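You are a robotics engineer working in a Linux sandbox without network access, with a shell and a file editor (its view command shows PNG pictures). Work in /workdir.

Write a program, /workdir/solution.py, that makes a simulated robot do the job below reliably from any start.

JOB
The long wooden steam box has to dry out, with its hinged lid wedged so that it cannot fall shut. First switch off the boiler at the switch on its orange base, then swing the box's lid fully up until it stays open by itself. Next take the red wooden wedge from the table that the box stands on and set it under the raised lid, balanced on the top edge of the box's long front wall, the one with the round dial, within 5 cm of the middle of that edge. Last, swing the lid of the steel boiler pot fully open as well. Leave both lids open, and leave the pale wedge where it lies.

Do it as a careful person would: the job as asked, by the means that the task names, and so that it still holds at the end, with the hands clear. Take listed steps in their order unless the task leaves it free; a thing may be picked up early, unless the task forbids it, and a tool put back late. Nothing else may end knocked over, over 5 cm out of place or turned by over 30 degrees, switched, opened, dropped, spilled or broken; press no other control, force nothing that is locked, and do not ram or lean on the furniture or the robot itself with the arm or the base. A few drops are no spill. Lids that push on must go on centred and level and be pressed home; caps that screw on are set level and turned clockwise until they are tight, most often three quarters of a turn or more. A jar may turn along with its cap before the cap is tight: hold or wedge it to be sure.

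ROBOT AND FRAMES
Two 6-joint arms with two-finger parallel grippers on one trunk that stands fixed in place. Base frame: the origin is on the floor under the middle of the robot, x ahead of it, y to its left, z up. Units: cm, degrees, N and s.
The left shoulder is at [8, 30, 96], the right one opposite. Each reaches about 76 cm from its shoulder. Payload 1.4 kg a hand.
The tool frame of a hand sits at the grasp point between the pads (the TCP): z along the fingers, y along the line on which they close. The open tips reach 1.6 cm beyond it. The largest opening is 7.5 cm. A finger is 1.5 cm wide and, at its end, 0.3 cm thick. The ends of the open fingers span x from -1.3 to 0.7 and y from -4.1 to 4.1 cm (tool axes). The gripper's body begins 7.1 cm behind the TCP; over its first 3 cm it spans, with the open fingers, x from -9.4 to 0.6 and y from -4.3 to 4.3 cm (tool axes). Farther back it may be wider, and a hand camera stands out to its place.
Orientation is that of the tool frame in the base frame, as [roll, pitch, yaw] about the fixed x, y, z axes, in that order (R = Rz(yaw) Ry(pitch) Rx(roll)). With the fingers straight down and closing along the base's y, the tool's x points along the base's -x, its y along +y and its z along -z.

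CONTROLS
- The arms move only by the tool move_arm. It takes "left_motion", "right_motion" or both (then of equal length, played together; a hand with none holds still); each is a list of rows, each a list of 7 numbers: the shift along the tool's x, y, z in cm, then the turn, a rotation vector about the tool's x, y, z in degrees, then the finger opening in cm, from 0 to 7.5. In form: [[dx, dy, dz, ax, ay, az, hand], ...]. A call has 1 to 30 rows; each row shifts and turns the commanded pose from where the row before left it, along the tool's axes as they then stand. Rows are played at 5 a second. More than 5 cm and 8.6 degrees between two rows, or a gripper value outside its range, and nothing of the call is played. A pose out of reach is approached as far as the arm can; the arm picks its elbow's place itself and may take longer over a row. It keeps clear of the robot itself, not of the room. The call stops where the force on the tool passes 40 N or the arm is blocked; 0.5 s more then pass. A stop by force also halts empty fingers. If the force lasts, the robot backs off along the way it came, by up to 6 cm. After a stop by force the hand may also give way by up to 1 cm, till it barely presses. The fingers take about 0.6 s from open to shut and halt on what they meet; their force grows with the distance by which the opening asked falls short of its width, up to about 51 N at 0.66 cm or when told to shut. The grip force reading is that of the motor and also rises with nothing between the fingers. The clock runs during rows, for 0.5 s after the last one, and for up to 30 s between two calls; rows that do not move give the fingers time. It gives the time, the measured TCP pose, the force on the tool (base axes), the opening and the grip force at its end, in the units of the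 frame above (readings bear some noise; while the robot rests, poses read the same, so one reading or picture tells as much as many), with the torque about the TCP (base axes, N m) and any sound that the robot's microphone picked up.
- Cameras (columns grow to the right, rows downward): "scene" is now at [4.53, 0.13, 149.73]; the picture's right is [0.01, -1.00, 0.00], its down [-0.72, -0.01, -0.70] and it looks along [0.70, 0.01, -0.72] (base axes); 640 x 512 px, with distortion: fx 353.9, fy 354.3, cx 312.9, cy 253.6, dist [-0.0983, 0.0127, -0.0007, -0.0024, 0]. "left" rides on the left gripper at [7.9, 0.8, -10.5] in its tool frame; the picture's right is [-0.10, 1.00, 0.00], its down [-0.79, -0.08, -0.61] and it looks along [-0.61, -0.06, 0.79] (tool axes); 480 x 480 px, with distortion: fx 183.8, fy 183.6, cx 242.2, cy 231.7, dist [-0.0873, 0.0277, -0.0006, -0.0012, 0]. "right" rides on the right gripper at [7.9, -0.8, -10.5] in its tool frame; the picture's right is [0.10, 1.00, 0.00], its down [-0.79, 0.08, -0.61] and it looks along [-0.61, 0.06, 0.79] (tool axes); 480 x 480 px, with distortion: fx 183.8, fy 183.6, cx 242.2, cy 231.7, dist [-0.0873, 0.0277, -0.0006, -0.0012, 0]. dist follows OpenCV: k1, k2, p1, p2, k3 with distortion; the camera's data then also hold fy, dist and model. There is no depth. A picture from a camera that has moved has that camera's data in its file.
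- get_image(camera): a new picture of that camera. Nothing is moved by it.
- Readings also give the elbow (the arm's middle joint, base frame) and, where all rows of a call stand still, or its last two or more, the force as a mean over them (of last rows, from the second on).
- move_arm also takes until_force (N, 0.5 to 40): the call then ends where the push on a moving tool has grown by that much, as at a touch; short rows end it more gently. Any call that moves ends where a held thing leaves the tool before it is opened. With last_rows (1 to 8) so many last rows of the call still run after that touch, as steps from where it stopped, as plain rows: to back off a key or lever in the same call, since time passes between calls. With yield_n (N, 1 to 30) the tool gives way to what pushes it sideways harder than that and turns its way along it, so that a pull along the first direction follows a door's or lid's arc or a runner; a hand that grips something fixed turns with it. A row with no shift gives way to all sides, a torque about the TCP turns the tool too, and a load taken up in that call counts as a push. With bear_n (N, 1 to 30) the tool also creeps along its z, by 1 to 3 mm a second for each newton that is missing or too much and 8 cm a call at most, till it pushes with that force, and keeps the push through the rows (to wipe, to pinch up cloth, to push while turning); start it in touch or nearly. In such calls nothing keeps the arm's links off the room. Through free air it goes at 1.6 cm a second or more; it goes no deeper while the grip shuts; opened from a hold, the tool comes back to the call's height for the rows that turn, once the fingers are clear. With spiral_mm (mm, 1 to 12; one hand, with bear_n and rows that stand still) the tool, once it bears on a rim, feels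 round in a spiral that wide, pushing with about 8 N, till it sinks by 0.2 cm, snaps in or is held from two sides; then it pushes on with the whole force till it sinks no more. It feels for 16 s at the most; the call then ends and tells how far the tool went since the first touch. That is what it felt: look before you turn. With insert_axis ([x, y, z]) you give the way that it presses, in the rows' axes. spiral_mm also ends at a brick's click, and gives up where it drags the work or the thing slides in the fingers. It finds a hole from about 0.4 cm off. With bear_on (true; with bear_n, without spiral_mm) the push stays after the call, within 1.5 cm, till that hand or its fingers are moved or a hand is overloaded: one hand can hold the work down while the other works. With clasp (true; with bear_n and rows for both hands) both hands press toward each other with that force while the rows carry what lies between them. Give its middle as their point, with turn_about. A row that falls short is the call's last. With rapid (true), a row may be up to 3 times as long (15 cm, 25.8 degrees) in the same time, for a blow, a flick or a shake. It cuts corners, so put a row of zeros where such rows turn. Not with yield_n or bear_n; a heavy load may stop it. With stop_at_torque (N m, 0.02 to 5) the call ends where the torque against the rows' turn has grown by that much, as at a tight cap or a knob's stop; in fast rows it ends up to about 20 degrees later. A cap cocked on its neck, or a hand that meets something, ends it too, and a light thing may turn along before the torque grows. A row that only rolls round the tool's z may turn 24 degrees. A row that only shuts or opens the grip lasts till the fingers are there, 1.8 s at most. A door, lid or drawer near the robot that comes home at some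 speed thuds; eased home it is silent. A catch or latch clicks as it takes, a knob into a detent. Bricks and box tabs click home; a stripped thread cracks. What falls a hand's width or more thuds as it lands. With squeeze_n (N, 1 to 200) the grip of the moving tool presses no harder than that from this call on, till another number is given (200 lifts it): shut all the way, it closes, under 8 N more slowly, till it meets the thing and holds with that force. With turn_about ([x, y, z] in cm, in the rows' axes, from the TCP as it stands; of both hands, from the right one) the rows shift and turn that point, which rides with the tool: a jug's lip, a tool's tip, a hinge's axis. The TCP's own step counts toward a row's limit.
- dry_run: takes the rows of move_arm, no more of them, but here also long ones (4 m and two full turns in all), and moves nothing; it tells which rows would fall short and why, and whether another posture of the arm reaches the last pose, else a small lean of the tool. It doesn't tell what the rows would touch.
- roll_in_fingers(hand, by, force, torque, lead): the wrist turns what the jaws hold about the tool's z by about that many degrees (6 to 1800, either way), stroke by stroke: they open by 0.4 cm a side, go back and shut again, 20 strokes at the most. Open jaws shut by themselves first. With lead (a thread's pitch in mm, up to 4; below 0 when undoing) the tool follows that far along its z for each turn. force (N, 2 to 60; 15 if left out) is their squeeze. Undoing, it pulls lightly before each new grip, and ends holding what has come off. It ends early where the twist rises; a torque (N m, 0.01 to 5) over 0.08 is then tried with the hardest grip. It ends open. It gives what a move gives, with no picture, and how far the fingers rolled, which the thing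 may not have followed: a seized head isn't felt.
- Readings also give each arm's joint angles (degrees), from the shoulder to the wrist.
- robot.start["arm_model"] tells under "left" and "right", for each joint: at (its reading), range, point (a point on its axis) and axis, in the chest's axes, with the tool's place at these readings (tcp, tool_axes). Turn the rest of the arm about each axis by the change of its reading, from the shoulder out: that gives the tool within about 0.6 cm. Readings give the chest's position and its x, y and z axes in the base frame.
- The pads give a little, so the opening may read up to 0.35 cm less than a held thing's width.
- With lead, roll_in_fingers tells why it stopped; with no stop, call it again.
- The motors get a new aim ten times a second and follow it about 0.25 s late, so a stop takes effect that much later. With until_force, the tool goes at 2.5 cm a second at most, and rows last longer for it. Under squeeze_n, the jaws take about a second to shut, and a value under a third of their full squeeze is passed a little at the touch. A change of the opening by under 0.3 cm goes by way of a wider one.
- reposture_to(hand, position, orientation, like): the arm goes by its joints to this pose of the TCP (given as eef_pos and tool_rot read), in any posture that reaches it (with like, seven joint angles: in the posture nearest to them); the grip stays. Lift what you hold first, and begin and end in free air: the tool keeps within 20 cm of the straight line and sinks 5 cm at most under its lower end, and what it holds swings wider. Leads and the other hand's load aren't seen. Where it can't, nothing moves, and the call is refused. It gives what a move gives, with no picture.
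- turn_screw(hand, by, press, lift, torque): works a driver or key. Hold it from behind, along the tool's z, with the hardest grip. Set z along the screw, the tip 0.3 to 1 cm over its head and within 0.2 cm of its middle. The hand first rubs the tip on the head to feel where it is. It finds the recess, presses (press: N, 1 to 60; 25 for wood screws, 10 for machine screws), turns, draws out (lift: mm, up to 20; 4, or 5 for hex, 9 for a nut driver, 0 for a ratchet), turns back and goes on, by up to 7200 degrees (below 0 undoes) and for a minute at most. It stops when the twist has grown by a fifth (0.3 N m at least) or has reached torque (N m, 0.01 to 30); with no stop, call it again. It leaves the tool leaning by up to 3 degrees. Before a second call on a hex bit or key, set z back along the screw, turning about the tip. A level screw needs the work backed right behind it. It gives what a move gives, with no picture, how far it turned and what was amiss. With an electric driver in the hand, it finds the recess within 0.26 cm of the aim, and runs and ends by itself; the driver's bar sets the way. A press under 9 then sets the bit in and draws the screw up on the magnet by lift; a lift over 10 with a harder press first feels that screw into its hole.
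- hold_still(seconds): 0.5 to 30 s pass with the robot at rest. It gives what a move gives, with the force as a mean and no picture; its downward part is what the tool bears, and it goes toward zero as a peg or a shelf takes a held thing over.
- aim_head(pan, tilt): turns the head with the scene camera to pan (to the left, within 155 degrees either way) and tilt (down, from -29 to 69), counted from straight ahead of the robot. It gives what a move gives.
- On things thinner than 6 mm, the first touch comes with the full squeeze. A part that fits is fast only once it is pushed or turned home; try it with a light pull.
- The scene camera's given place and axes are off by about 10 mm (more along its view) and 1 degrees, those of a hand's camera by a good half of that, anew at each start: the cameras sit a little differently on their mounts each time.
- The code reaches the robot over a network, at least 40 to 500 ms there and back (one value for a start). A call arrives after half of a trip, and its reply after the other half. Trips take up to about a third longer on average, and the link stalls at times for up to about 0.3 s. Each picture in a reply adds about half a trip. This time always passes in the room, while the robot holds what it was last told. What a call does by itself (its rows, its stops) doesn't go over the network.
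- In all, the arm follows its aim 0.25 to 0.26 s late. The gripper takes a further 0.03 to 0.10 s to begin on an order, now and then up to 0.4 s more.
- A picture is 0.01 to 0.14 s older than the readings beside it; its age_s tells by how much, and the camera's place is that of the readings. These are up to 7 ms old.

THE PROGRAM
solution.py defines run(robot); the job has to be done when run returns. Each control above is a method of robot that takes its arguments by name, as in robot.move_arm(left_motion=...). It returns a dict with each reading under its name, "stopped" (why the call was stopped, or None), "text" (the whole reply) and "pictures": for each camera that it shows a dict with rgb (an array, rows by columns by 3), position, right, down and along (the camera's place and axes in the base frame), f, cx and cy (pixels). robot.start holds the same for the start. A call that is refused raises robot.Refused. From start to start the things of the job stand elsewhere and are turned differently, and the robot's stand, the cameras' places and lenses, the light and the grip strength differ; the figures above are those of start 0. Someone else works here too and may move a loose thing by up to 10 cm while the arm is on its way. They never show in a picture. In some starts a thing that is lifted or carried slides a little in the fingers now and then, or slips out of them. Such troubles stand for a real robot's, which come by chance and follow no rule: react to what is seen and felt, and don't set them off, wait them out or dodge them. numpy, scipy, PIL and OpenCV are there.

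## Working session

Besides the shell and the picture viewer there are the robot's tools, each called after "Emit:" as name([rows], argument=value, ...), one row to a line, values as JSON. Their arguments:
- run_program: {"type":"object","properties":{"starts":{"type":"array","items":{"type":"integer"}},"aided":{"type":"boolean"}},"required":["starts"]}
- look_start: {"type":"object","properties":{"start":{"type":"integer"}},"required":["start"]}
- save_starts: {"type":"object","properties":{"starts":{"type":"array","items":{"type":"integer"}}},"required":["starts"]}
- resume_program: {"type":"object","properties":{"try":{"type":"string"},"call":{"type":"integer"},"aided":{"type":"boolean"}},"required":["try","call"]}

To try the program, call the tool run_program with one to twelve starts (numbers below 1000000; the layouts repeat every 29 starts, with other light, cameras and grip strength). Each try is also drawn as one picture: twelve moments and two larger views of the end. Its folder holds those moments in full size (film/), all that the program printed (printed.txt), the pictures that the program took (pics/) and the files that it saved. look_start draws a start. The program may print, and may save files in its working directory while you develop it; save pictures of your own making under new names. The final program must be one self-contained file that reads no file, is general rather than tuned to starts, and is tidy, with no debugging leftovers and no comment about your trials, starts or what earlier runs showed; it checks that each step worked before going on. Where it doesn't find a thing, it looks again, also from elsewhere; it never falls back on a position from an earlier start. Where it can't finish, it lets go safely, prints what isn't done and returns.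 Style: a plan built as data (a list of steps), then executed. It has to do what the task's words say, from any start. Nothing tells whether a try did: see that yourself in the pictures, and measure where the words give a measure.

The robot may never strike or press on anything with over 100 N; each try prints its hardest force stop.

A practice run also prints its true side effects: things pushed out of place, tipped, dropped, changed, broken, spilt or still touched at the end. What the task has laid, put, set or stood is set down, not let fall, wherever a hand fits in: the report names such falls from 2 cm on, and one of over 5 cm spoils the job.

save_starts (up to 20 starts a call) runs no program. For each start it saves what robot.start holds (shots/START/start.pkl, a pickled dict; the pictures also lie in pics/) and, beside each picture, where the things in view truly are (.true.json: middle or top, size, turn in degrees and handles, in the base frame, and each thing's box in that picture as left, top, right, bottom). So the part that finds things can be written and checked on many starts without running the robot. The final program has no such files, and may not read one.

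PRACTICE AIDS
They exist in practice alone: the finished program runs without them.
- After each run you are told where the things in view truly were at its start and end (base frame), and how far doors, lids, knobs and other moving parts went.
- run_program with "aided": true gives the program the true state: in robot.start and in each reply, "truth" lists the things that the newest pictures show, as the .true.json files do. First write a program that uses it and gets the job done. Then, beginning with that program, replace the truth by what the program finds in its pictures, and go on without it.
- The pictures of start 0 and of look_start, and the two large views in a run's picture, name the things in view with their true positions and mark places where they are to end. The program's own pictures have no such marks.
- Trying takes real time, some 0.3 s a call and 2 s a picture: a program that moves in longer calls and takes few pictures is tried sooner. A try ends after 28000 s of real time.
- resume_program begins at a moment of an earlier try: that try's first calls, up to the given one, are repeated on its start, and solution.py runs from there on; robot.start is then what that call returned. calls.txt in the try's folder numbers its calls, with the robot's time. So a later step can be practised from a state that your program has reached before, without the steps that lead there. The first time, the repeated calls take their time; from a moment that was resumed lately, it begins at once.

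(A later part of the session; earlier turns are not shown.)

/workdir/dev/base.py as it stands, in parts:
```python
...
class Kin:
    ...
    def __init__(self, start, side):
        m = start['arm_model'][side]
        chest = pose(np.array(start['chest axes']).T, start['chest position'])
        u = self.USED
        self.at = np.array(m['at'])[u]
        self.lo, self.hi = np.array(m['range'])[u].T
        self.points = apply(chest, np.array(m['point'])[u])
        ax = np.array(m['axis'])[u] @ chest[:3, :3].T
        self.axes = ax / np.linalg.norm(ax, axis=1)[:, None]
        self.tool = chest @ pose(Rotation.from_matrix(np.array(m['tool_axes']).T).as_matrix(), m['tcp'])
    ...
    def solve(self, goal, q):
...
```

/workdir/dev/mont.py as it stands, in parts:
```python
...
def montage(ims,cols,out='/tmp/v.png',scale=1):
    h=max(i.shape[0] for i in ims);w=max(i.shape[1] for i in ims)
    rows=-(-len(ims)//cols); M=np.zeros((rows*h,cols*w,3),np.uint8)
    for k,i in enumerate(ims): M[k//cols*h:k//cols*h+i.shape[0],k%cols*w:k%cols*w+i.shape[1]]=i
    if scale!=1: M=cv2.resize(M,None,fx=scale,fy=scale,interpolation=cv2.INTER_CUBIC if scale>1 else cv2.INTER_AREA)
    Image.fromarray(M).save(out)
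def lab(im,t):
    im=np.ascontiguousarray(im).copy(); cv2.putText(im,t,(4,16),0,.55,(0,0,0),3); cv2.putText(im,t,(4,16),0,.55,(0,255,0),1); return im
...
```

View /tmp/v.png

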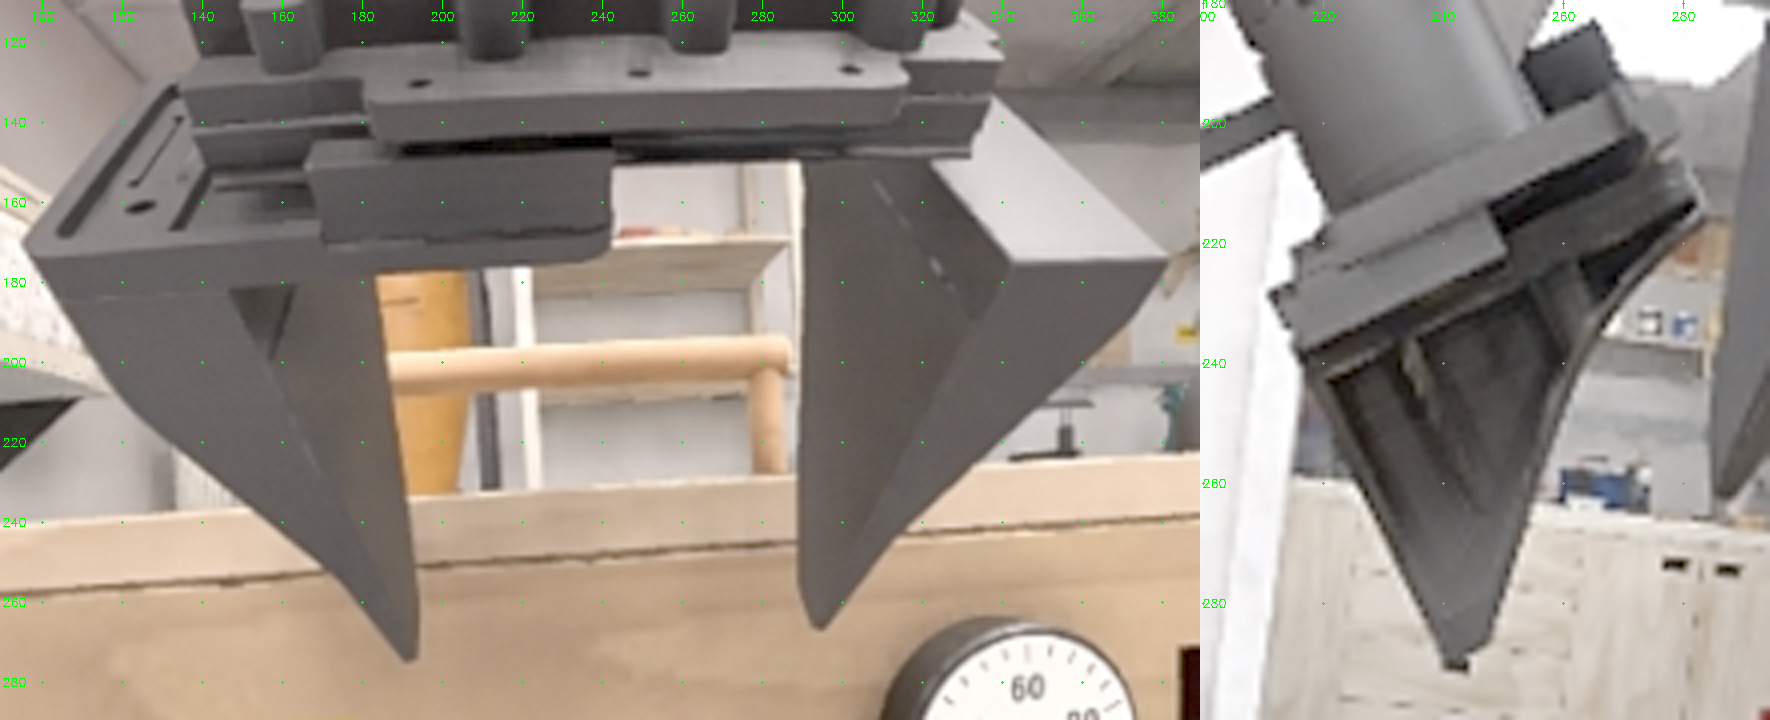

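```bash
cd /workdir/dev && cat > geo.py <<'E'
import math

import cv2
import numpy as np
from scipy import ndimage
from scipy.spatial import ConvexHull
from scipy.spatial.transform import Rotation

# ---------------------------------------------------------------- geometry

X, Y, Z = np.eye(3)


def rot(axis, degrees=1.0):
    return cv2.Rodrigues(np.radians(degrees) * np.asarray(axis, float))[0]


def rotvec(R):
    return np.degrees(Rotation.from_matrix(R).as_rotvec())


def pose(R=None, p=(0, 0, 0)):
    T = np.eye(4)
    T[:3, 3] = p
    if R is not None:
        T[:3, :3] = R
    return T


def inv(T):
    return pose(T[:3, :3].T, -T[:3, :3].T @ T[:3, 3])


def apply(T, points):
    return np.asarray(points, float) @ T[:3, :3].T + T[:3, 3]


def about(point, R):
    """The motion that turns by R about a point."""
    return pose(R, point - R @ np.asarray(point, float))


def unit(v):
    return v / np.maximum(np.linalg.norm(v, axis=-1, keepdims=True), 1e-9)


def attitude(lean=0.0, roll=0.0, heading=0.0):
    """Fingers down, rolled about their own axis, then leant ahead toward a heading."""
    return rot(Z, heading) @ rot(Y, 180 - lean) @ rot(Z, roll)


class Solid:
    """A convex body. With traced=False it only hides what lies behind it."""

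    def __init__(self, corners, colour=None, traced=True):
        self.corners = np.asarray(corners, float)
        self.colour = colour
        self.traced = traced and colour is not None
        hull = ConvexHull(self.corners)
        self.planes = np.unique(hull.equations.round(5), axis=0)
        normals = hull.equations[:, :3]
        self.edges = np.array([
            [*self.corners[np.delete(hull.simplices[i], k)], normals[i], normals[j]]
            for i, others in enumerate(hull.neighbors) for k, j in enumerate(others)
            if i < j and normals[i] @ normals[j] < 0.99999])

    def moved(self, T, traced=True):
        return Solid(apply(T, self.corners), self.colour, self.traced and traced)

    def hit(self, origin, rays):
        """Distance along each ray to the body (inf on a miss) and the normal there."""
        slope = rays @ self.planes[:, :3].T
        slope[np.abs(slope) < 1e-9] = 1e-9
        reach = -(self.planes[:, :3] @ origin + self.planes[:, 3]) / slope
        entries = np.where(slope < 0, reach, -np.inf)
        entry = entries.max(1)
        inside = (entry > 0) & (entry <= np.where(slope > 0, reach, np.inf).min(1))
        return np.where(inside, entry, np.inf), self.planes[entries.argmax(1), :3]

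    def distance(self, points):
        """A lower bound of each point's distance from the body, negative inside."""
        return (points @ self.planes[:, :3].T + self.planes[:, 3]).max(1)


def block(xs, ys, zs, colour=None, traced=True):
    return Solid([(x, y, z) for x in xs for y in ys for z in zs], colour, traced)


def rod(a, b, radius, colour=None, traced=True, sides=16):
    across = np.linalg.svd([np.subtract(b, a)])[2][1:]
    turn = np.linspace(0, 2 * np.pi, sides, endpoint=False)
    ring = radius * np.c_[np.cos(turn), np.sin(turn)] @ across
    return Solid(np.r_[ring + a, ring + b], colour, traced)


def moved(solids, T, traced=True):
    return [solid.moved(T, traced) for solid in solids]

E
cat > vis.py <<'E'

# ------------------------------------------------------------------ vision

OPPONENT = np.array([[1 / 3, 1 / 3, 1 / 3], [1.2, -1.2, 0], [0.6, 0.6, -1.2]], np.float32)
BACKDROP = (140, 145, 155)


class View:
    """One picture with its lens, its reported place and the robot's parts that block it."""

    def __init__(self, picture):
        self.rgb = np.ascontiguousarray(picture["rgb"], np.uint8)
        self.K = np.array([[picture["f"], 0, picture["cx"]],
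                           [0, picture.get("fy", picture["f"]), picture["cy"]], [0, 0, 1.0]])
        self.dist = np.array(picture.get("dist", np.zeros(5)), float)
        axes = np.array([picture["right"], picture["down"], picture["along"]]).T
        self.pose = pose(Rotation.from_matrix(axes).as_matrix(), picture["position"])
        self.blockers = []
        smooth = cv2.GaussianBlur(self.rgb.astype(np.float32), (0, 0), 0.7) @ OPPONENT.T
        self.slopes = [cv2.Sobel(smooth, -1, dx, 1 - dx, scale=1 / 8) for dx in (1, 0)]

    def pixels(self, points):
        """Picture coordinates of points given in the camera's frame."""
        depth = np.maximum(points[..., 2], 0.5)
        x, y = points[..., 0] / depth, points[..., 1] / depth
        k1, k2, p1, p2, k3 = self.dist
        r2 = np.minimum(x * x + y * y, 1.2 * (self.K[0, 2] ** 2 + self.K[1, 2] ** 2) / self.K[0, 0] ** 2)
        radial = 1 + r2 * (k1 + r2 * (k2 + r2 * k3))
        bent = np.stack([x * radial + 2 * p1 * x * y + p2 * (r2 + 2 * x * x),
                         y * radial + 2 * p2 * x * y + p1 * (r2 + 2 * y * y)], -1)
        return bent * self.K.diagonal()[:2] + self.K[:2, 2]

    def rays(self, pixels):
        flat = cv2.undistortPointsIter(np.array(pixels, float).reshape(-1, 1, 2), self.K, self.dist,
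                                       None, None, (cv2.TERM_CRITERIA_COUNT, 20, 0))[:, 0]
        return unit(np.c_[flat, np.ones(len(flat))])

    def at_height(self, pixels, camera, z):
        """Where the pixels' rays meet the level z, for a camera at the given pose."""
        rays = self.rays(pixels) @ camera[:3, :3].T
        return camera[:3, 3] + rays * ((z - camera[2, 3]) / np.minimum(rays[:, 2:], -1e-3))

    def shows(self, points, border=4):
        pixels = self.pixels(points)
        size = np.array(self.rgb.shape[1::-1])
        return ((points[:, 2] > 0.4 * np.linalg.norm(points, axis=1))
                & np.all((pixels > border) & (pixels < size - 1 - border), 1))


def cast(solids, origin, rays):
    """Depth and shaded colour along rays; the colour is NaN on a body without one."""
    depth = np.full(len(rays), np.inf)
    colour = np.tile(np.array(BACKDROP, float), (len(rays), 1))
    for solid in solids:
        reach, normals = solid.hit(origin, rays)
        nearer = reach < depth
        depth[nearer] = reach[nearer]
        colour[nearer] = np.multiply(solid.colour or np.nan, 0.85 + 0.2 * normals[nearer, 2:])
    return depth, colour


class Outline:
    """The edges of some bodies as a camera would see them, with the colour step across each."""

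    def __init__(self, view, solids, camera, spacing=5.0):
        self.view, self.camera = view, camera
        eye, to_camera = camera[:3, 3], inv(camera)
        a, b, n1, n2 = np.concatenate([s.edges for s in solids if s.traced]).transpose(1, 0, 2)
        facing1, facing2 = (((eye - a) * n).sum(1) > 0 for n in (n1, n2))
        drawn = (facing1 != facing2) | (facing1 & ((n1 * n2).sum(1) < 0.7))
        a, b = a[drawn], b[drawn]
        counts = np.ceil(np.linalg.norm(b - a, axis=1) / 0.15).astype(int)
        edge = np.repeat(np.arange(len(a)), counts)
        share = np.concatenate([(np.arange(n) + 0.5) / n for n in counts])
        points = a[edge] + share[:, None] * (b - a)[edge]
        seen = apply(to_camera, points)
        run = view.pixels(apply(to_camera, points + ((b - a) / counts[:, None])[edge])) - view.pixels(seen)
        length = np.linalg.norm(run, axis=1) * view.shows(seen)
        picked = np.diff(np.floor(np.cumsum(length) / spacing), prepend=0) > 0
        points, seen, normals = points[picked], seen[picked], unit(run[picked] @ [[0, 1], [-1, 0]])
        steps, good = np.zeros((len(points), 3)), np.zeros(len(points), bool)
        if len(points):
            pixels = view.pixels(seen)
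            rays = view.rays(np.r_[pixels, pixels + 1.5 * normals, pixels - 1.5 * normals])
            depth, colour = cast(solids, eye, rays @ camera[:3, :3].T)
            depth = np.minimum(depth, cast(view.blockers, np.zeros(3), rays)[0])[:len(points)]
            _, ahead, behind = np.split(colour, 3)
            steps = np.nan_to_num((ahead - behind) @ OPPONENT.T)
            good = (depth > np.linalg.norm(seen, axis=1) - 0.15) & (np.linalg.norm(steps, axis=1) > 22)
        self.points, self.normals, self.steps = points[good], normals[good], steps[good]
        self.pixels = view.pixels(seen[good])

    def __len__(self):
        return len(self.points)

    def match(self, offsets):
        """How well the picture shows each edge at some offsets from its place: 0 to 1, and the slope."""
        where = (self.pixels[:, None] + offsets).astype(np.float32)
        slope = sum(cv2.remap(image, where, None, cv2.INTER_LINEAR) * self.normals[:, None, k:k + 1]
                    for k, image in enumerate(self.view.slopes))
        size = np.linalg.norm(self.steps, axis=1, keepdims=True)
        along = np.maximum(np.einsum("nkc,nc->nk", slope, self.steps / size), 0)
        agreement = along / (np.linalg.norm(slope, axis=2) + 1e-6)
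        return agreement * along ** 2 / (along ** 2 + (1.5 + 0.06 * size) ** 2), along

    def score(self, slack=1.5):
        """The share of the outline that the picture bears out."""
        if len(self) < 8:
            return 0.0
        offsets = np.linspace(-slack, slack, 5)[:, None] * self.normals[:, None]
        return float(self.match(offsets)[0].max(1).mean())

    def nearest_edges(self, span):
        """For each point, the offset along its normal to the likeliest edge, and its weight."""
        offsets = np.arange(-span, span + 0.1, 0.5)
        quality, slope = self.match(offsets[:, None] * self.normals[:, None])
        peak = (slope[:, 1:-1] > slope[:, :-2]) & (slope[:, 1:-1] >= slope[:, 2:])
        merit = peak * quality[:, 1:-1] * np.exp(-0.5 * (offsets[1:-1] / span) ** 2)
        rows, best = np.arange(len(self)), merit.argmax(1)
        before, at, after = (slope[rows, best + k] for k in range(3))
        between = 0.25 * (before - after) / np.minimum(before - 2 * at + after, -1e-6)
        return offsets[best + 1] + np.clip(between, -0.5, 0.5), merit[rows, best]

    def flow(self, motion, values):
        """Pixels moved for each unit of each of the values that place the bodies."""
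        back = inv(self.camera) @ inv(motion(values))
        return np.stack([self.view.pixels(apply(back @ motion(values + 0.01 * e), self.points)) - self.pixels
                         for e in np.eye(len(values))], -1) / 0.01


def search(outline, flow, rng, reach=48, cell=2):
    """Likely placements of an outline, found by annealed sampling from a unit normal prior."""
    ticks = np.arange(-reach, reach + 1, cell)
    grid = np.stack(np.meshgrid(ticks, ticks, indexing="ij"), -1).reshape(-1, 2)
    sharp = outline.match(grid)[0].reshape(len(outline), len(ticks), len(ticks)).astype(np.float32)
    wide = ndimage.gaussian_filter(ndimage.maximum_filter(sharp, (1, 3, 3)), (0, 0.8, 0.8))
    size = flow.shape[2]
    flat = flow.reshape(-1, size)
    rows = np.arange(len(outline))
    tries = rng.normal(size=(6000, size)) * 1.2
    for table, jitter, kept in ((wide, 3, 300), (wide, 2, 200), (wide + sharp, 1.2, 150),
                                (wide + sharp, 0.7, 100), (wide + sharp, 0.5, 50), (wide + sharp, 0.3, 1)):
        moves = (tries @ flat.T).reshape(len(tries), -1, 2)
        cells = np.clip((moves + reach) / cell + 0.5, 0, len(ticks) - 1).astype(np.int16)
        merit = table[rows, cells[..., 0], cells[..., 1]].mean(1) - 0.002 * (tries ** 2).sum(1)
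        best = tries[np.argsort(-merit)[:kept]]
        spread = np.linalg.cholesky(np.linalg.inv(flat.T @ flat / len(outline) / jitter ** 2 + 4 * np.eye(size)))
        tries = np.r_[best, np.repeat(best, 10, 0) + rng.normal(size=(10 * kept, size)) @ spread.T]
    return best[0]


def register(view, solids, camera, centre, shift, turn, fixed=(), wide=True):
    """Fit bodies to a picture.

    They may be off by about `shift` along and `turn` about the axes through `centre`; `fixed`
    bodies stay put as their backdrop. Returns the motion that fits them and the fit's score.
    """
    sigma = np.r_[np.broadcast_to(shift, 3), np.broadcast_to(turn, 3)]

    def motion(values):
        return pose(p=(values * sigma)[:3]) @ about(centre, rot((values * sigma)[3:]))

    def outline_at(values, spacing):
        back = inv(motion(values))
        return Outline(view, solids + moved(fixed, back, False), back @ camera, spacing)

    values = np.zeros(6)
    spacing = float(np.clip(len(outline_at(values, 4)) / 100, 1.5, 8))
    outline = outline_at(values, spacing)
    if wide and len(outline) >= 8:
        values = search(outline, outline.flow(motion, values), np.random.default_rng(0))
    for span in (6, 4, 3, 2, 2):
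        outline = outline_at(values, spacing)
        if len(outline) < 8:
            return np.eye(4), 0.0
        offsets, quality = outline.nearest_edges(span)
        J = np.einsum("nd,ndk->nk", outline.normals, outline.flow(motion, values))
        change = np.zeros(6)
        for _ in range(5):
            weight = 0.5 * quality / (1 + ((offsets - J @ change) / (0.35 * span)) ** 2)
            change = np.linalg.solve((J.T * weight) @ J + np.eye(6), (J.T * weight) @ offsets - values)
        values = values + change
    return motion(values), outline_at(values, spacing).score()


def find_camera(view, solids, guess, shift, turn, wide=True):
    """The camera's pose in the frame of some bodies, and the fit's score."""
    motion, score = register(view, solids, guess, guess[:3, 3], shift, turn, wide=wide)
    return inv(motion) @ guess, score

E
cat > model0.py <<'E'
PINE, PLY, BEECH = (240, 215, 180), (200, 160, 115), (235, 175, 115)
TABLE, YELLOW, WHITE, BLACK = (220, 190, 150), (250, 215, 40), (255, 255, 255), (35, 32, 32)
ORANGE, STEEL, RED, PADAUK, GRIPPER = (240, 115, 45), (150, 150, 152), (225, 45, 45), (180, 65, 45), (55, 55, 58)
G=dict(bd=23.8,bw=26.,wall=12.65,top=14.5,l0=6.,l1=18.,lz0=6.5,lz1=9.,dx=-2.1,dy=-10.6,dz=7.5,dr=3.5,dr2=3.2,s0=-16.9,s1=-22.8,sz0=6.15,sz1=9.1,sx=-.15,
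  hl=6.7,hp=6.,hr=.6,pr=.5,tx0=-6.4,tx1=28.5,ty0=27.,ty1=-55.,tt=2.4,hgx=20.3,hg0=15.5,hg1=20.5,
  potr=8.4,lidr=8.7,lz=22.0,lt=22.6,phl=2.9,php=2.4,phr=.55,ox=-11.8,oy=5.7,oz0=.8,oz1=9.5,br=11.,bz=7.,kx=-13.2,ky=2.2,kz0=1.,kz1=8.4,ll=3.,lw=.9,lh=.3)
def box_model(angle=0,G=G):
    g=type('g',(),G)
    lid=[block((0,g.bd),(-g.bw,g.bw),(g.wall,g.top),PINE),rod((3,-g.hl,18.1),(3,g.hl,18.1),g.hr,BEECH)]
    for s in(1,-1):
        lid+=[rod((3,s*g.hp,g.top),(3,s*g.hp,18.1),g.pr,BEECH),block((g.hgx,g.bd),(s*g.hg0,s*g.hg1),(g.top,g.top+.15),STEEL)]
    return moved(lid,about((24.3,0,14.5),rot(Y,angle)))+[
      block((0,1.8),(-g.bw,g.bw),(0,g.wall),PLY),block((g.bd-1.8,g.bd),(-g.bw,g.bw),(0,g.wall),PLY),
      block((1.8,g.bd-1.8),(-g.bw,1.8-g.bw),(0,g.wall),PLY),block((1.8,g.bd-1.8),(g.bw,g.bw-1.8),(0,g.wall),PLY),block((1,23),(-25,25),(0,1.8),PLY,False),
      block((-.03,0),(g.l0,g.l1),(g.lz0,g.lz1),YELLOW),block((g.sx,0),(g.s0,g.s1),(g.sz0,g.sz1),BLACK),
      rod((0,g.dy,g.dz),(g.dx,g.dy,g.dz),g.dr,BLACK,sides=32),rod((0,g.dy,g.dz),(g.dx-.03,g.dy,g.dz),g.dr2,WHITE,sides=32),
      block((g.tx0,g.tx1),(g.ty0,g.ty1),(-g.tt,0),TABLE)]
def boiler_model(angle=0,switch=50,G=G):
    g=type('g',(),G)
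    lid=[rod((0,0,g.lz),(0,0,g.lt),g.lidr,STEEL,sides=40),rod((-3.7,-g.phl,25.4),(-3.7,g.phl,25.4),g.phr,BLACK)]+[rod((-3.7,s*g.php,g.lt),(-3.7,s*g.php,25.4),g.phr,BLACK) for s in(1,-1)]
    return moved(lid,about((8.8,0,22.1),rot(Y,angle)))+[rod((0,0,7),(0,0,g.lz),g.potr,(130,125,125),sides=40),rod((0,0,g.oz0),(0,0,g.bz),g.br,ORANGE,sides=32),
      block((g.ox,-5),(-g.oy,g.oy),(g.oz0,g.oz1),ORANGE),block((g.kx,-11),(-g.ky,g.ky),(g.kz0,g.kz1),BLACK),
      block((-g.ll,0),(-g.lw,g.lw),(-g.lh,g.lh),RED).moved(pose(rot(Y,switch-27),(-13,0,4.8)))]
def hand_block(w):
    g=w/2
    S=[block((-9.6,1.),(-4.6,4.6),(-10,-5.4)),rod((-4.4,0,-9),(-4.4,0,-20),3.6)]
    for s in(1,-1):
        S.append(Solid([(x,s*(g+y),z) for x0,x1,y1,z in((-1.,1.,.5,2.),(-9,1.,2.6,-5.2),(-9,1.,2.6,-7.3)) for x in(x0,x1) for y in(-.35,y1)]))
    return S
E
cat > lib.py <<'E'
import sys,pickle,json,time
for f in('geo.py','vis.py','model0.py'): exec(open('/workdir/dev/'+f).read())
from mont import *
np.set_printoptions(suppress=True,precision=2,linewidth=200)
def read_pose(r, side):
    return pose(Rotation.from_euler('xyz', r[side + '_tool_rot'], degrees=True).as_matrix(), r[side + '_eef_pos'])
def start(s): return pickle.load(open(f'/workdir/shots/{s}/start.pkl','rb'))
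def overlay(view,solids,cam,k=2,flip=True):
    o=Outline(view,solids,cam,3); im=cv2.resize(view.rgb,None,fx=k,fy=k,interpolation=cv2.INTER_CUBIC)
    if len(o):
      q=o.match(np.linspace(-1.5,1.5,5)[:,None]*o.normals[:,None])[0].max(1)
      for p,w in zip(o.pixels,q): cv2.circle(im,tuple(int(v) for v in ((p+.5)*k)),1,(0,255,0) if w>.4 else (255,0,255),-1)
    return np.ascontiguousarray(im[::-1,::-1]) if flip else im
E
cat > /tmp/a.py <<'E'
import sys; sys.path.insert(0,'/workdir/dev')
from lib import *
d=start(0); M={s:inv(read_pose(d,s))@View(d['pictures'][s]).pose for s in('left','right')}
B=pose(p=(51,18,72.4)); S=box_model()+moved(boiler_model(),pose(p=(11.7,-41,0)))
ims=[];out=[]
for n,c,r in pickle.load(open('/workdir/runs/003_start0/log.pkl','rb')):
    v=View(r['pictures'][c])
    if c!='scene': v.blockers=moved(hand_block(0 if n=='c0' else 7.5),inv(M[c]))
    t=time.time(); g=inv(B)@v.pose
    cam,sc=find_camera(v,S,g,1.5,3)
    print(n,c,round(sc,2),cam[:3,3]-g[:3,3],rotvec(cam[:3,:3]@g[:3,:3].T),round(time.time()-t,2))
    out.append((n,c,r['pictures'][c],cam,0 if n=='c0' else 7.5))
    if n in'a e h j l m'.split(): ims.append(lab(overlay(v,S,cam),n))
pickle.dump(out,open('/tmp/cams.pkl','wb'))
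montage(ims,3,scale=.65)
E
python3 /tmp/a.py
```

```text
a left 0.73 [-0.49  0.35  0.61] [-0.39 -2.66  0.01] 0.65
b left 0.72 [-0.46  0.16  0.24] [-0.24 -3.47  0.27] 0.48
c left 0.67 [-0.2   0.28  0.84] [-0.35 -1.41  0.38] 0.56
c0 left 0.62 [-0.69  0.37 -0.43] [-0.26 -5.35  0.36] 0.5
d left 0.61 [-0.36  0.59  0.16] [-0.54 -4.28  0.14] 0.48
d scene 0.53 [-0.28 -0.35  2.05] [ 0.03  0.52 -0.08] 0.51
e left 0.55 [0.28 0.42 0.67] [ 1.65 -1.97 -0.14] 0.57
f left 0.6 [0.44 0.46 0.2 ] [ 0.94 -2.75 -0.76] 0.54
g left 0.66 [-0.49  0.93 -0.71] [ 1.08 -3.68 -0.36] 0.73
h right 0.68 [-0.51  0.11 -0.69] [-0.48 -2.65 -1.94] 0.55
i right 0.67 [0.06 0.67 0.78] [-0.5   0.93 -2.36] 0.57
j right 0.6 [-0.72  0.16  0.39] [-1.47 -0.   -1.64] 0.64
k right 0.58 [ 0.1   0.35 -0.44] [-0.01 -2.77 -1.85] 0.38
l right 0.57 [-1.05  0.38 -0.26] [-0.25 -3.18 -2.03] 0.39
m right 0.65 [-0.57 -0.1  -0.19] [-0.87 -1.16 -2.17] 0.4
n right 0.76 [-0.81 -0.03  0.18] [-0.76 -1.47 -2.28] 0.36
n scene 0.45 [-0.11 -0.37  2.24] [ 0.1   0.65 -0.1 ] 0.44
o right 0.76 [-0.81 -0.04  0.17] [-0.73 -1.46 -2.32] 0.36
p right 0.75 [-0.82 -0.02  0.21] [-0.75 -1.4  -2.37] 0.34
q right 0.73 [-0.79 -0.03  0.16] [-0.69 -1.37 -2.33] 0.34
r scene 0.66 [-0.13 -0.51  2.  ] [ 0.15  0.57 -0.08] 0.39
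```

View /tmp/v.png

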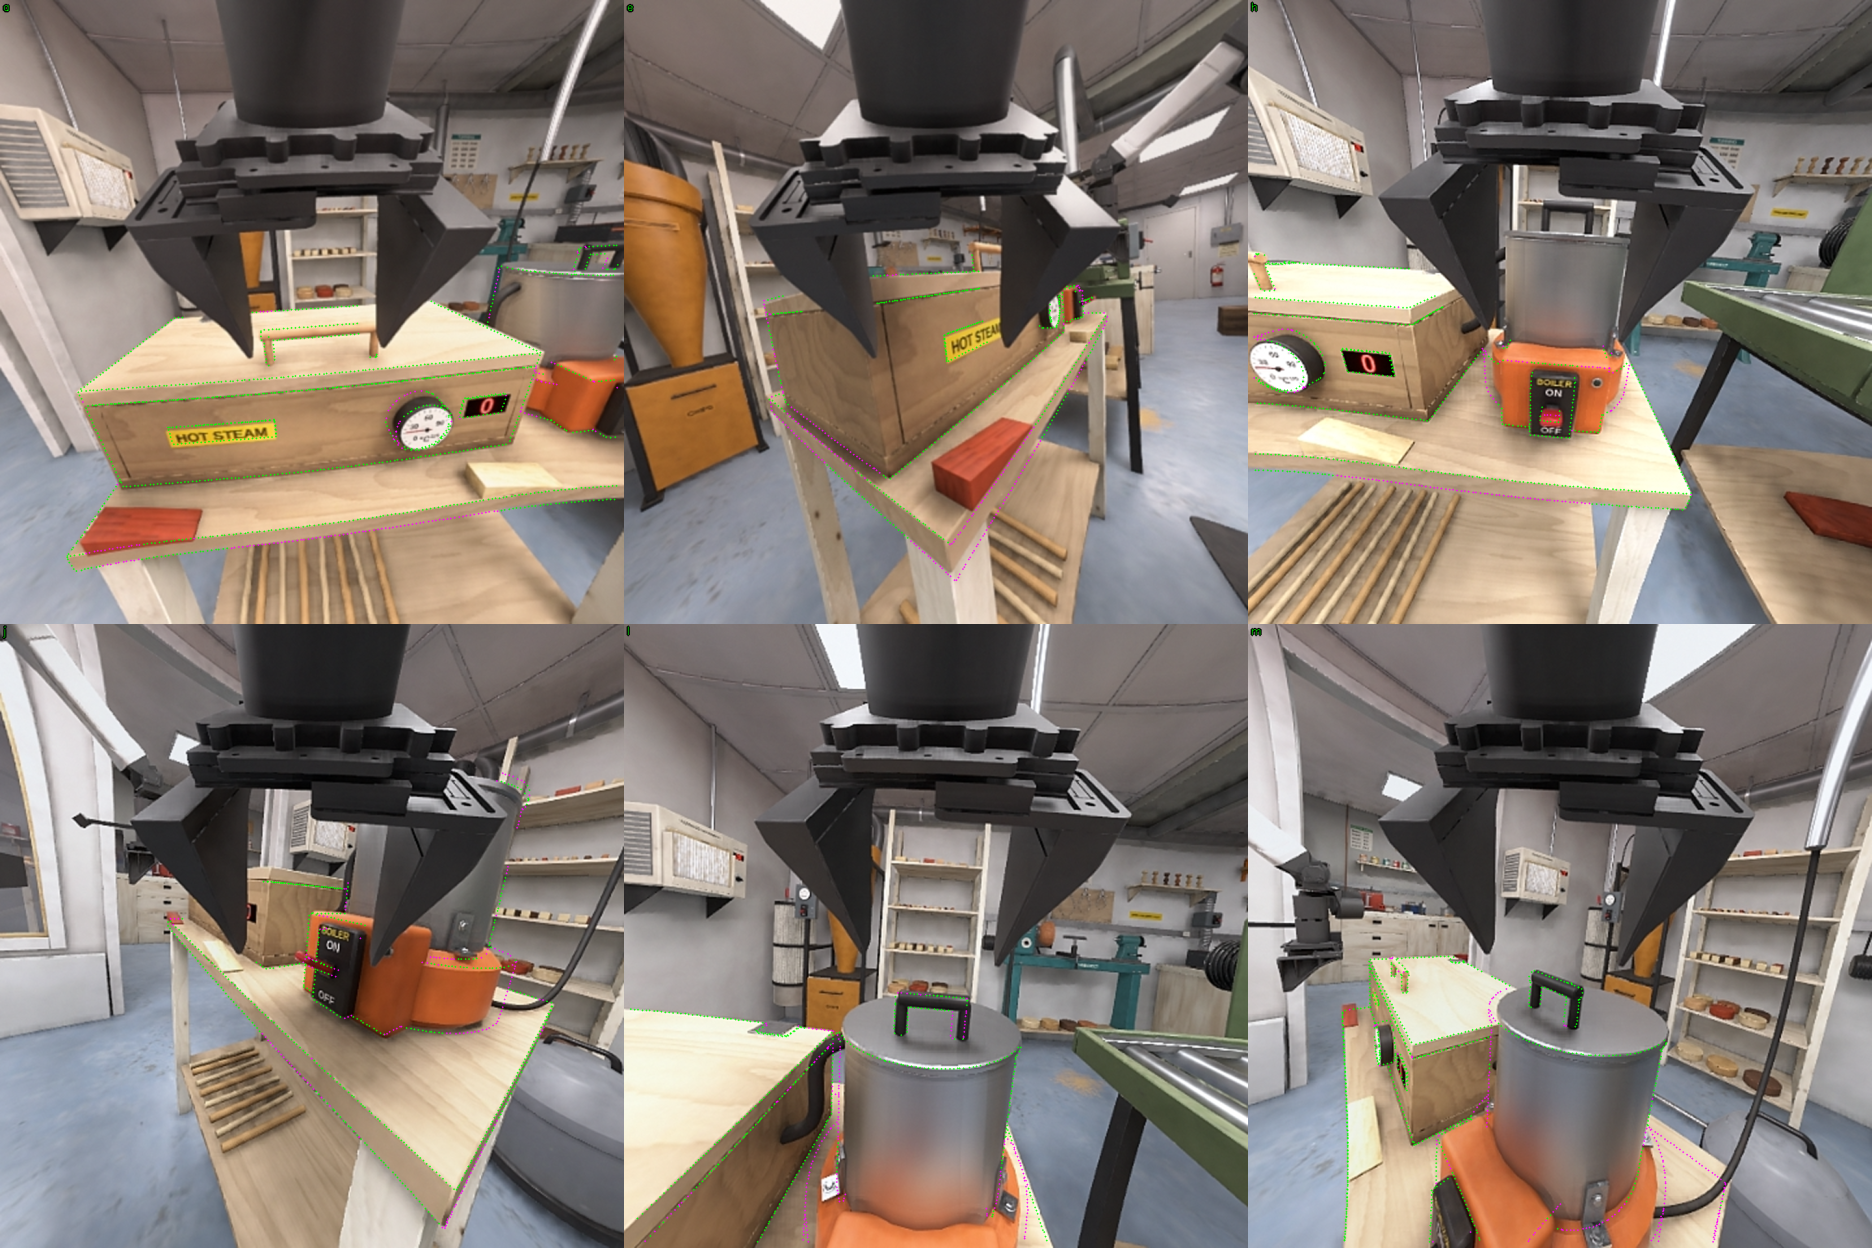

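```bash
cd /workdir/dev && cat > ba.py <<'E'
from lib import *
def bind(solids,pts):
    C=np.concatenate([s.corners for s in solids]); off=np.cumsum([0]+[len(s.corners) for s in solids]); E=[]
    for s,o in zip(solids,off):
        if s.traced:
            E.append(np.stack([o+np.linalg.norm(s.edges[:,k,None]-s.corners,axis=2).argmin(1) for k in(0,1)],1))
    E=np.concatenate(E); a,b=C[E[:,0]],C[E[:,1]]; d=b-a
    t=np.clip(((pts[:,None]-a)*d).sum(2)/(d*d).sum(1),0,1)
    k=np.linalg.norm(a+t[...,None]*d-pts[:,None],axis=2).argmin(1)
    return E[k],t[np.arange(len(pts)),k]
def adjust(G,free,items,spans=(8,6,5,4,3,2,2,2)):
    """items: dict(view,cam,guess,sig(6),key,model(G)->solids)"""
    names=list(free); G0=dict(G); n=len(names)
    for span in spans:
        H=np.diag([1/free[k]**2 for k in names]); g=np.array([(G0[k]-G[k])/free[k]**2 for k in names]); keep=[]; cache={}; sc=[]
        for it in items:
            if it['key'] not in cache:
                S=it['model'](G); C=np.concatenate([s.corners for s in S])
                cache[it['key']]=S,np.stack([(np.concatenate([s.corners for s in it['model']({**G,k:G[k]+.001})])-C)/.001 for k in names],-1)
            S,dC=cache[it['key']]; v=it['view']; cam=it['cam']
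            o=Outline(v,S,cam,3); sc.append(o.score()); E,t=bind(S,o.points)
            dP=dC[E[:,0]]*(1-t)[:,None,None]+dC[E[:,1]]*t[:,None,None]
            mot=lambda x:pose(p=x[:3])@about(cam[:3,3],rot(x[3:]))
            Jc=np.einsum('nd,ndk->nk',o.normals,o.flow(mot,np.zeros(6)))
            Jg=np.einsum('nd,ndk->nk',Jc[:,:3],dP)
            r,q=o.nearest_edges(span); w=.5*q/(1+(r/(.35*span))**2)
            P=np.diag(1/np.array(it['sig'],float)**2); e=np.r_[cam[:3,3]-it['guess'][:3,3],rotvec(cam[:3,:3]@it['guess'][:3,:3].T)]
            A=np.linalg.inv((Jc.T*w)@Jc+P); B=(Jc.T*w)@Jg; b=(Jc.T*w)@r+P@e
            H=H+(Jg.T*w)@Jg-B.T@A@B; g=g+(Jg.T*w)@r-B.T@A@b; keep.append((A,B,b))
        dg=np.linalg.solve(H,g)
        for k,d in zip(names,dg): G[k]+=d
        for it,(A,B,b) in zip(items,keep):
            x=A@(b-B@dg); it['cam']=inv(pose(p=x[:3])@about(it['cam'][:3,3],rot(x[3:])))@it['cam']
        print(span,np.mean(sc).round(3),end='; ')
    sd=np.sqrt(np.diag(np.linalg.inv(H)))
    print('\n'+', '.join(f'{k}={G[k]:.2f}'+('' if s<.05 else f'(±{s:.2f})') for k,s in zip(names,sd)))
E
python3 - <<'E'
import re
s=open('/workdir/dev/geo.py').read()
s=s.replace("""    across = np.linalg.svd([np.subtract(b, a)])[2][1:]
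""","""    along = unit(np.subtract(b, a))
    first = unit(np.cross(along, np.eye(3)[np.abs(along).argmin()]))
    across = np.array([first, np.cross(along, first)])
""")
open('/workdir/dev/geo.py','w').write(s)
s=open('/workdir/dev/model0.py').read()
s=s.replace("rod((3,-g.hl,18.1),(3,g.hl,18.1)","rod((g.hx,-g.hl,g.hz),(g.hx,g.hl,g.hz)").replace("rod((3,s*g.hp,g.top),(3,s*g.hp,18.1)","rod((g.hx,s*g.hp,g.top),(g.hx,s*g.hp,g.hz)").replace("(-3.7,","(g.phx,").replace(",25.4)",",g.phz)")
s=s.replace("G=dict(","G=dict(hx=3.,hz=18.1,phx=-3.7,phz=25.4,bx=11.7,by=-41.,").replace("tt=2.4","tt=2.").replace("br=11.","br=10.")
open('/workdir/dev/model0.py','w').write(s)
E
cat > /tmp/a.py <<'E'
import sys; sys.path.insert(0,'/workdir/dev')
from ba import *
d=start(0); M={s:inv(read_pose(d,s))@View(d['pictures'][s]).pose for s in('left','right')}
B=pose(p=(51,18,72.4))
G.update(wx=-4.8,wy=19.8,wt=.3,wh=2.2,ww=1.5,wl=5.)
def model(G,sw=50):
    return box_model(0,G)+moved(boiler_model(0,sw,G),pose(p=(G['bx'],G['by'],0)))+[Solid([(G['wx']+x*G['ww'],G['wy']+y*G['wl'],z) for x in(-1,1) for y,z in((1,0),(1,G['wh']),(-1,0),(-1,G['wt']))],PADAUK)]
items=[]
for run,sw in(('003',50),('004',0)):
  for n,c,r in pickle.load(open(f'/workdir/runs/{run}_start0/log.pkl','rb')):
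    if n in('o','p','q','s0','s1','p3') or (c=='scene' and n!='r'): continue
    v=View(r['pictures'][c]); w=0 if n in('c0','s2','s3') else 7.5 if sw else 3.3
    if c!='scene': v.blockers=moved(hand_block(w),inv(M[c]))
    g=inv(B)@v.pose
    cam,sc=find_camera(v,model(G,sw),g,1.5,3)
    items.append(dict(n=n,view=v,cam=cam,guess=g,sig=[1,1,1,3,3,3],key=sw,model=lambda G,sw=sw:model(G,sw)))
free={k:1 for k in G}; free.update(by=.02,top=.02,hz=.03,phz=.03,wl=.01,ww=.02,wh=.02,bw=.02,sx=.2)
adjust(G,free,items)
for it in items: print(it['n'],it['cam'][:3,3]-it['guess'][:3,3],rotvec(it['cam'][:3,:3]@it['guess'][:3,:3].T))
montage([lab(overlay(it['view'],it['model'](G),it['cam'],3)[400:1400,100:1300],it['n']) for it in items if it['n'] in('j','p1','e','i')],2,scale=.7)
E
python3 /tmp/a.py
```

```text
8 0.686; 6 0.738; 5 0.744; 4 0.75; 3 0.752; 2 0.751; 2 0.751; 2 0.75; 
hx=3.06, hz=18.13, phx=-3.80, phz=25.41, bx=11.89, by=-40.99, bd=23.97(±0.06), bw=26.00, wall=12.86, top=14.48, l0=5.99, l1=18.02, lz0=6.36, lz1=8.79, dx=-1.87, dy=-11.01, dz=7.14, dr=3.07, dr2=3.06, s0=-17.08, s1=-22.96, sz0=6.25, sz1=8.99, sx=-0.10, hl=6.75, hp=6.00, hr=0.66, pr=0.49, tx0=-6.12, tx1=28.90(±0.37), ty0=27.09, ty1=-54.89, tt=2.19, hgx=20.14(±0.08), hg0=15.01(±0.05), hg1=20.09(±0.12), potr=7.97, lidr=7.99, lz=22.05, lt=22.06, phl=2.80, php=2.49, phr=0.49, ox=-11.44, oy=5.81, oz0=0.24, oz1=8.74, br=9.93, bz=6.29, kx=-12.98, ky=2.45, kz0=0.97, kz1=8.59(±0.08), ll=3.55(±0.08), lw=0.99, lh=0.36, wx=-4.85, wy=19.84, wt=0.24, wh=2.18, ww=1.48, wl=5.00
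a [-0.17  0.14  0.38] [ 0.03 -2.83  0.11]
b [-0.24  0.14  0.69] [-0.2  -2.57  0.3 ]
c [-0.19  0.19  0.6 ] [-0.35 -2.59  0.1 ]
c0 [-0.19  0.16  0.65] [-0.34 -2.58  0.24]
d [ 0.06 -0.3   0.8 ] [-0.18 -2.58  0.33]
e [0.16 0.48 0.6 ] [ 1.57 -2.37 -0.02]
f [0.27 0.1  0.51] [ 1.76 -2.87 -0.43]
g [-0.15  0.66 -0.22] [ 1.06 -2.75 -0.3 ]
h [-0.27  0.34 -0.77] [-0.72 -2.88 -1.91]
i [-0.08  0.36 -0.51] [-0.23 -2.79 -2.13]
j [-0.24  0.25 -0.11] [-1.31 -0.68 -1.57]
k [-0.21  0.51 -0.69] [ 0.03 -3.14 -2.14]
l [-0.23  0.67 -0.7 ] [-0.13 -3.14 -2.22]
m [-0.19  0.24 -0.56] [-0.82 -1.32 -1.88]
n [-0.52  0.22 -0.19] [-0.66 -1.85 -2.06]
r [ 0.15 -0.91  2.11] [0.21 0.67 0.24]
s2 [-0.14  0.51 -0.35] [-0.1  -2.82 -2.19]
s3 [-0.06  0.37 -0.42] [-0.06 -2.79 -2.23]
b0 [-0.69 -0.56  1.06] [-0.91 -2.66 -0.07]
b1 [-0.69 -0.61  0.99] [-1.06 -2.69 -0.39]
b2 [-0.7  -0.4   1.07] [-1.16 -2.83 -0.02]
b3 [-0.51 -0.82  1.01] [-0.33 -2.31 -0.33]
p0 [-0.4   0.06  0.07] [ 0.62 -2.17 -1.61]
p1 [-0.39  0.11  0.05] [ 0.49 -1.96 -1.71]
```

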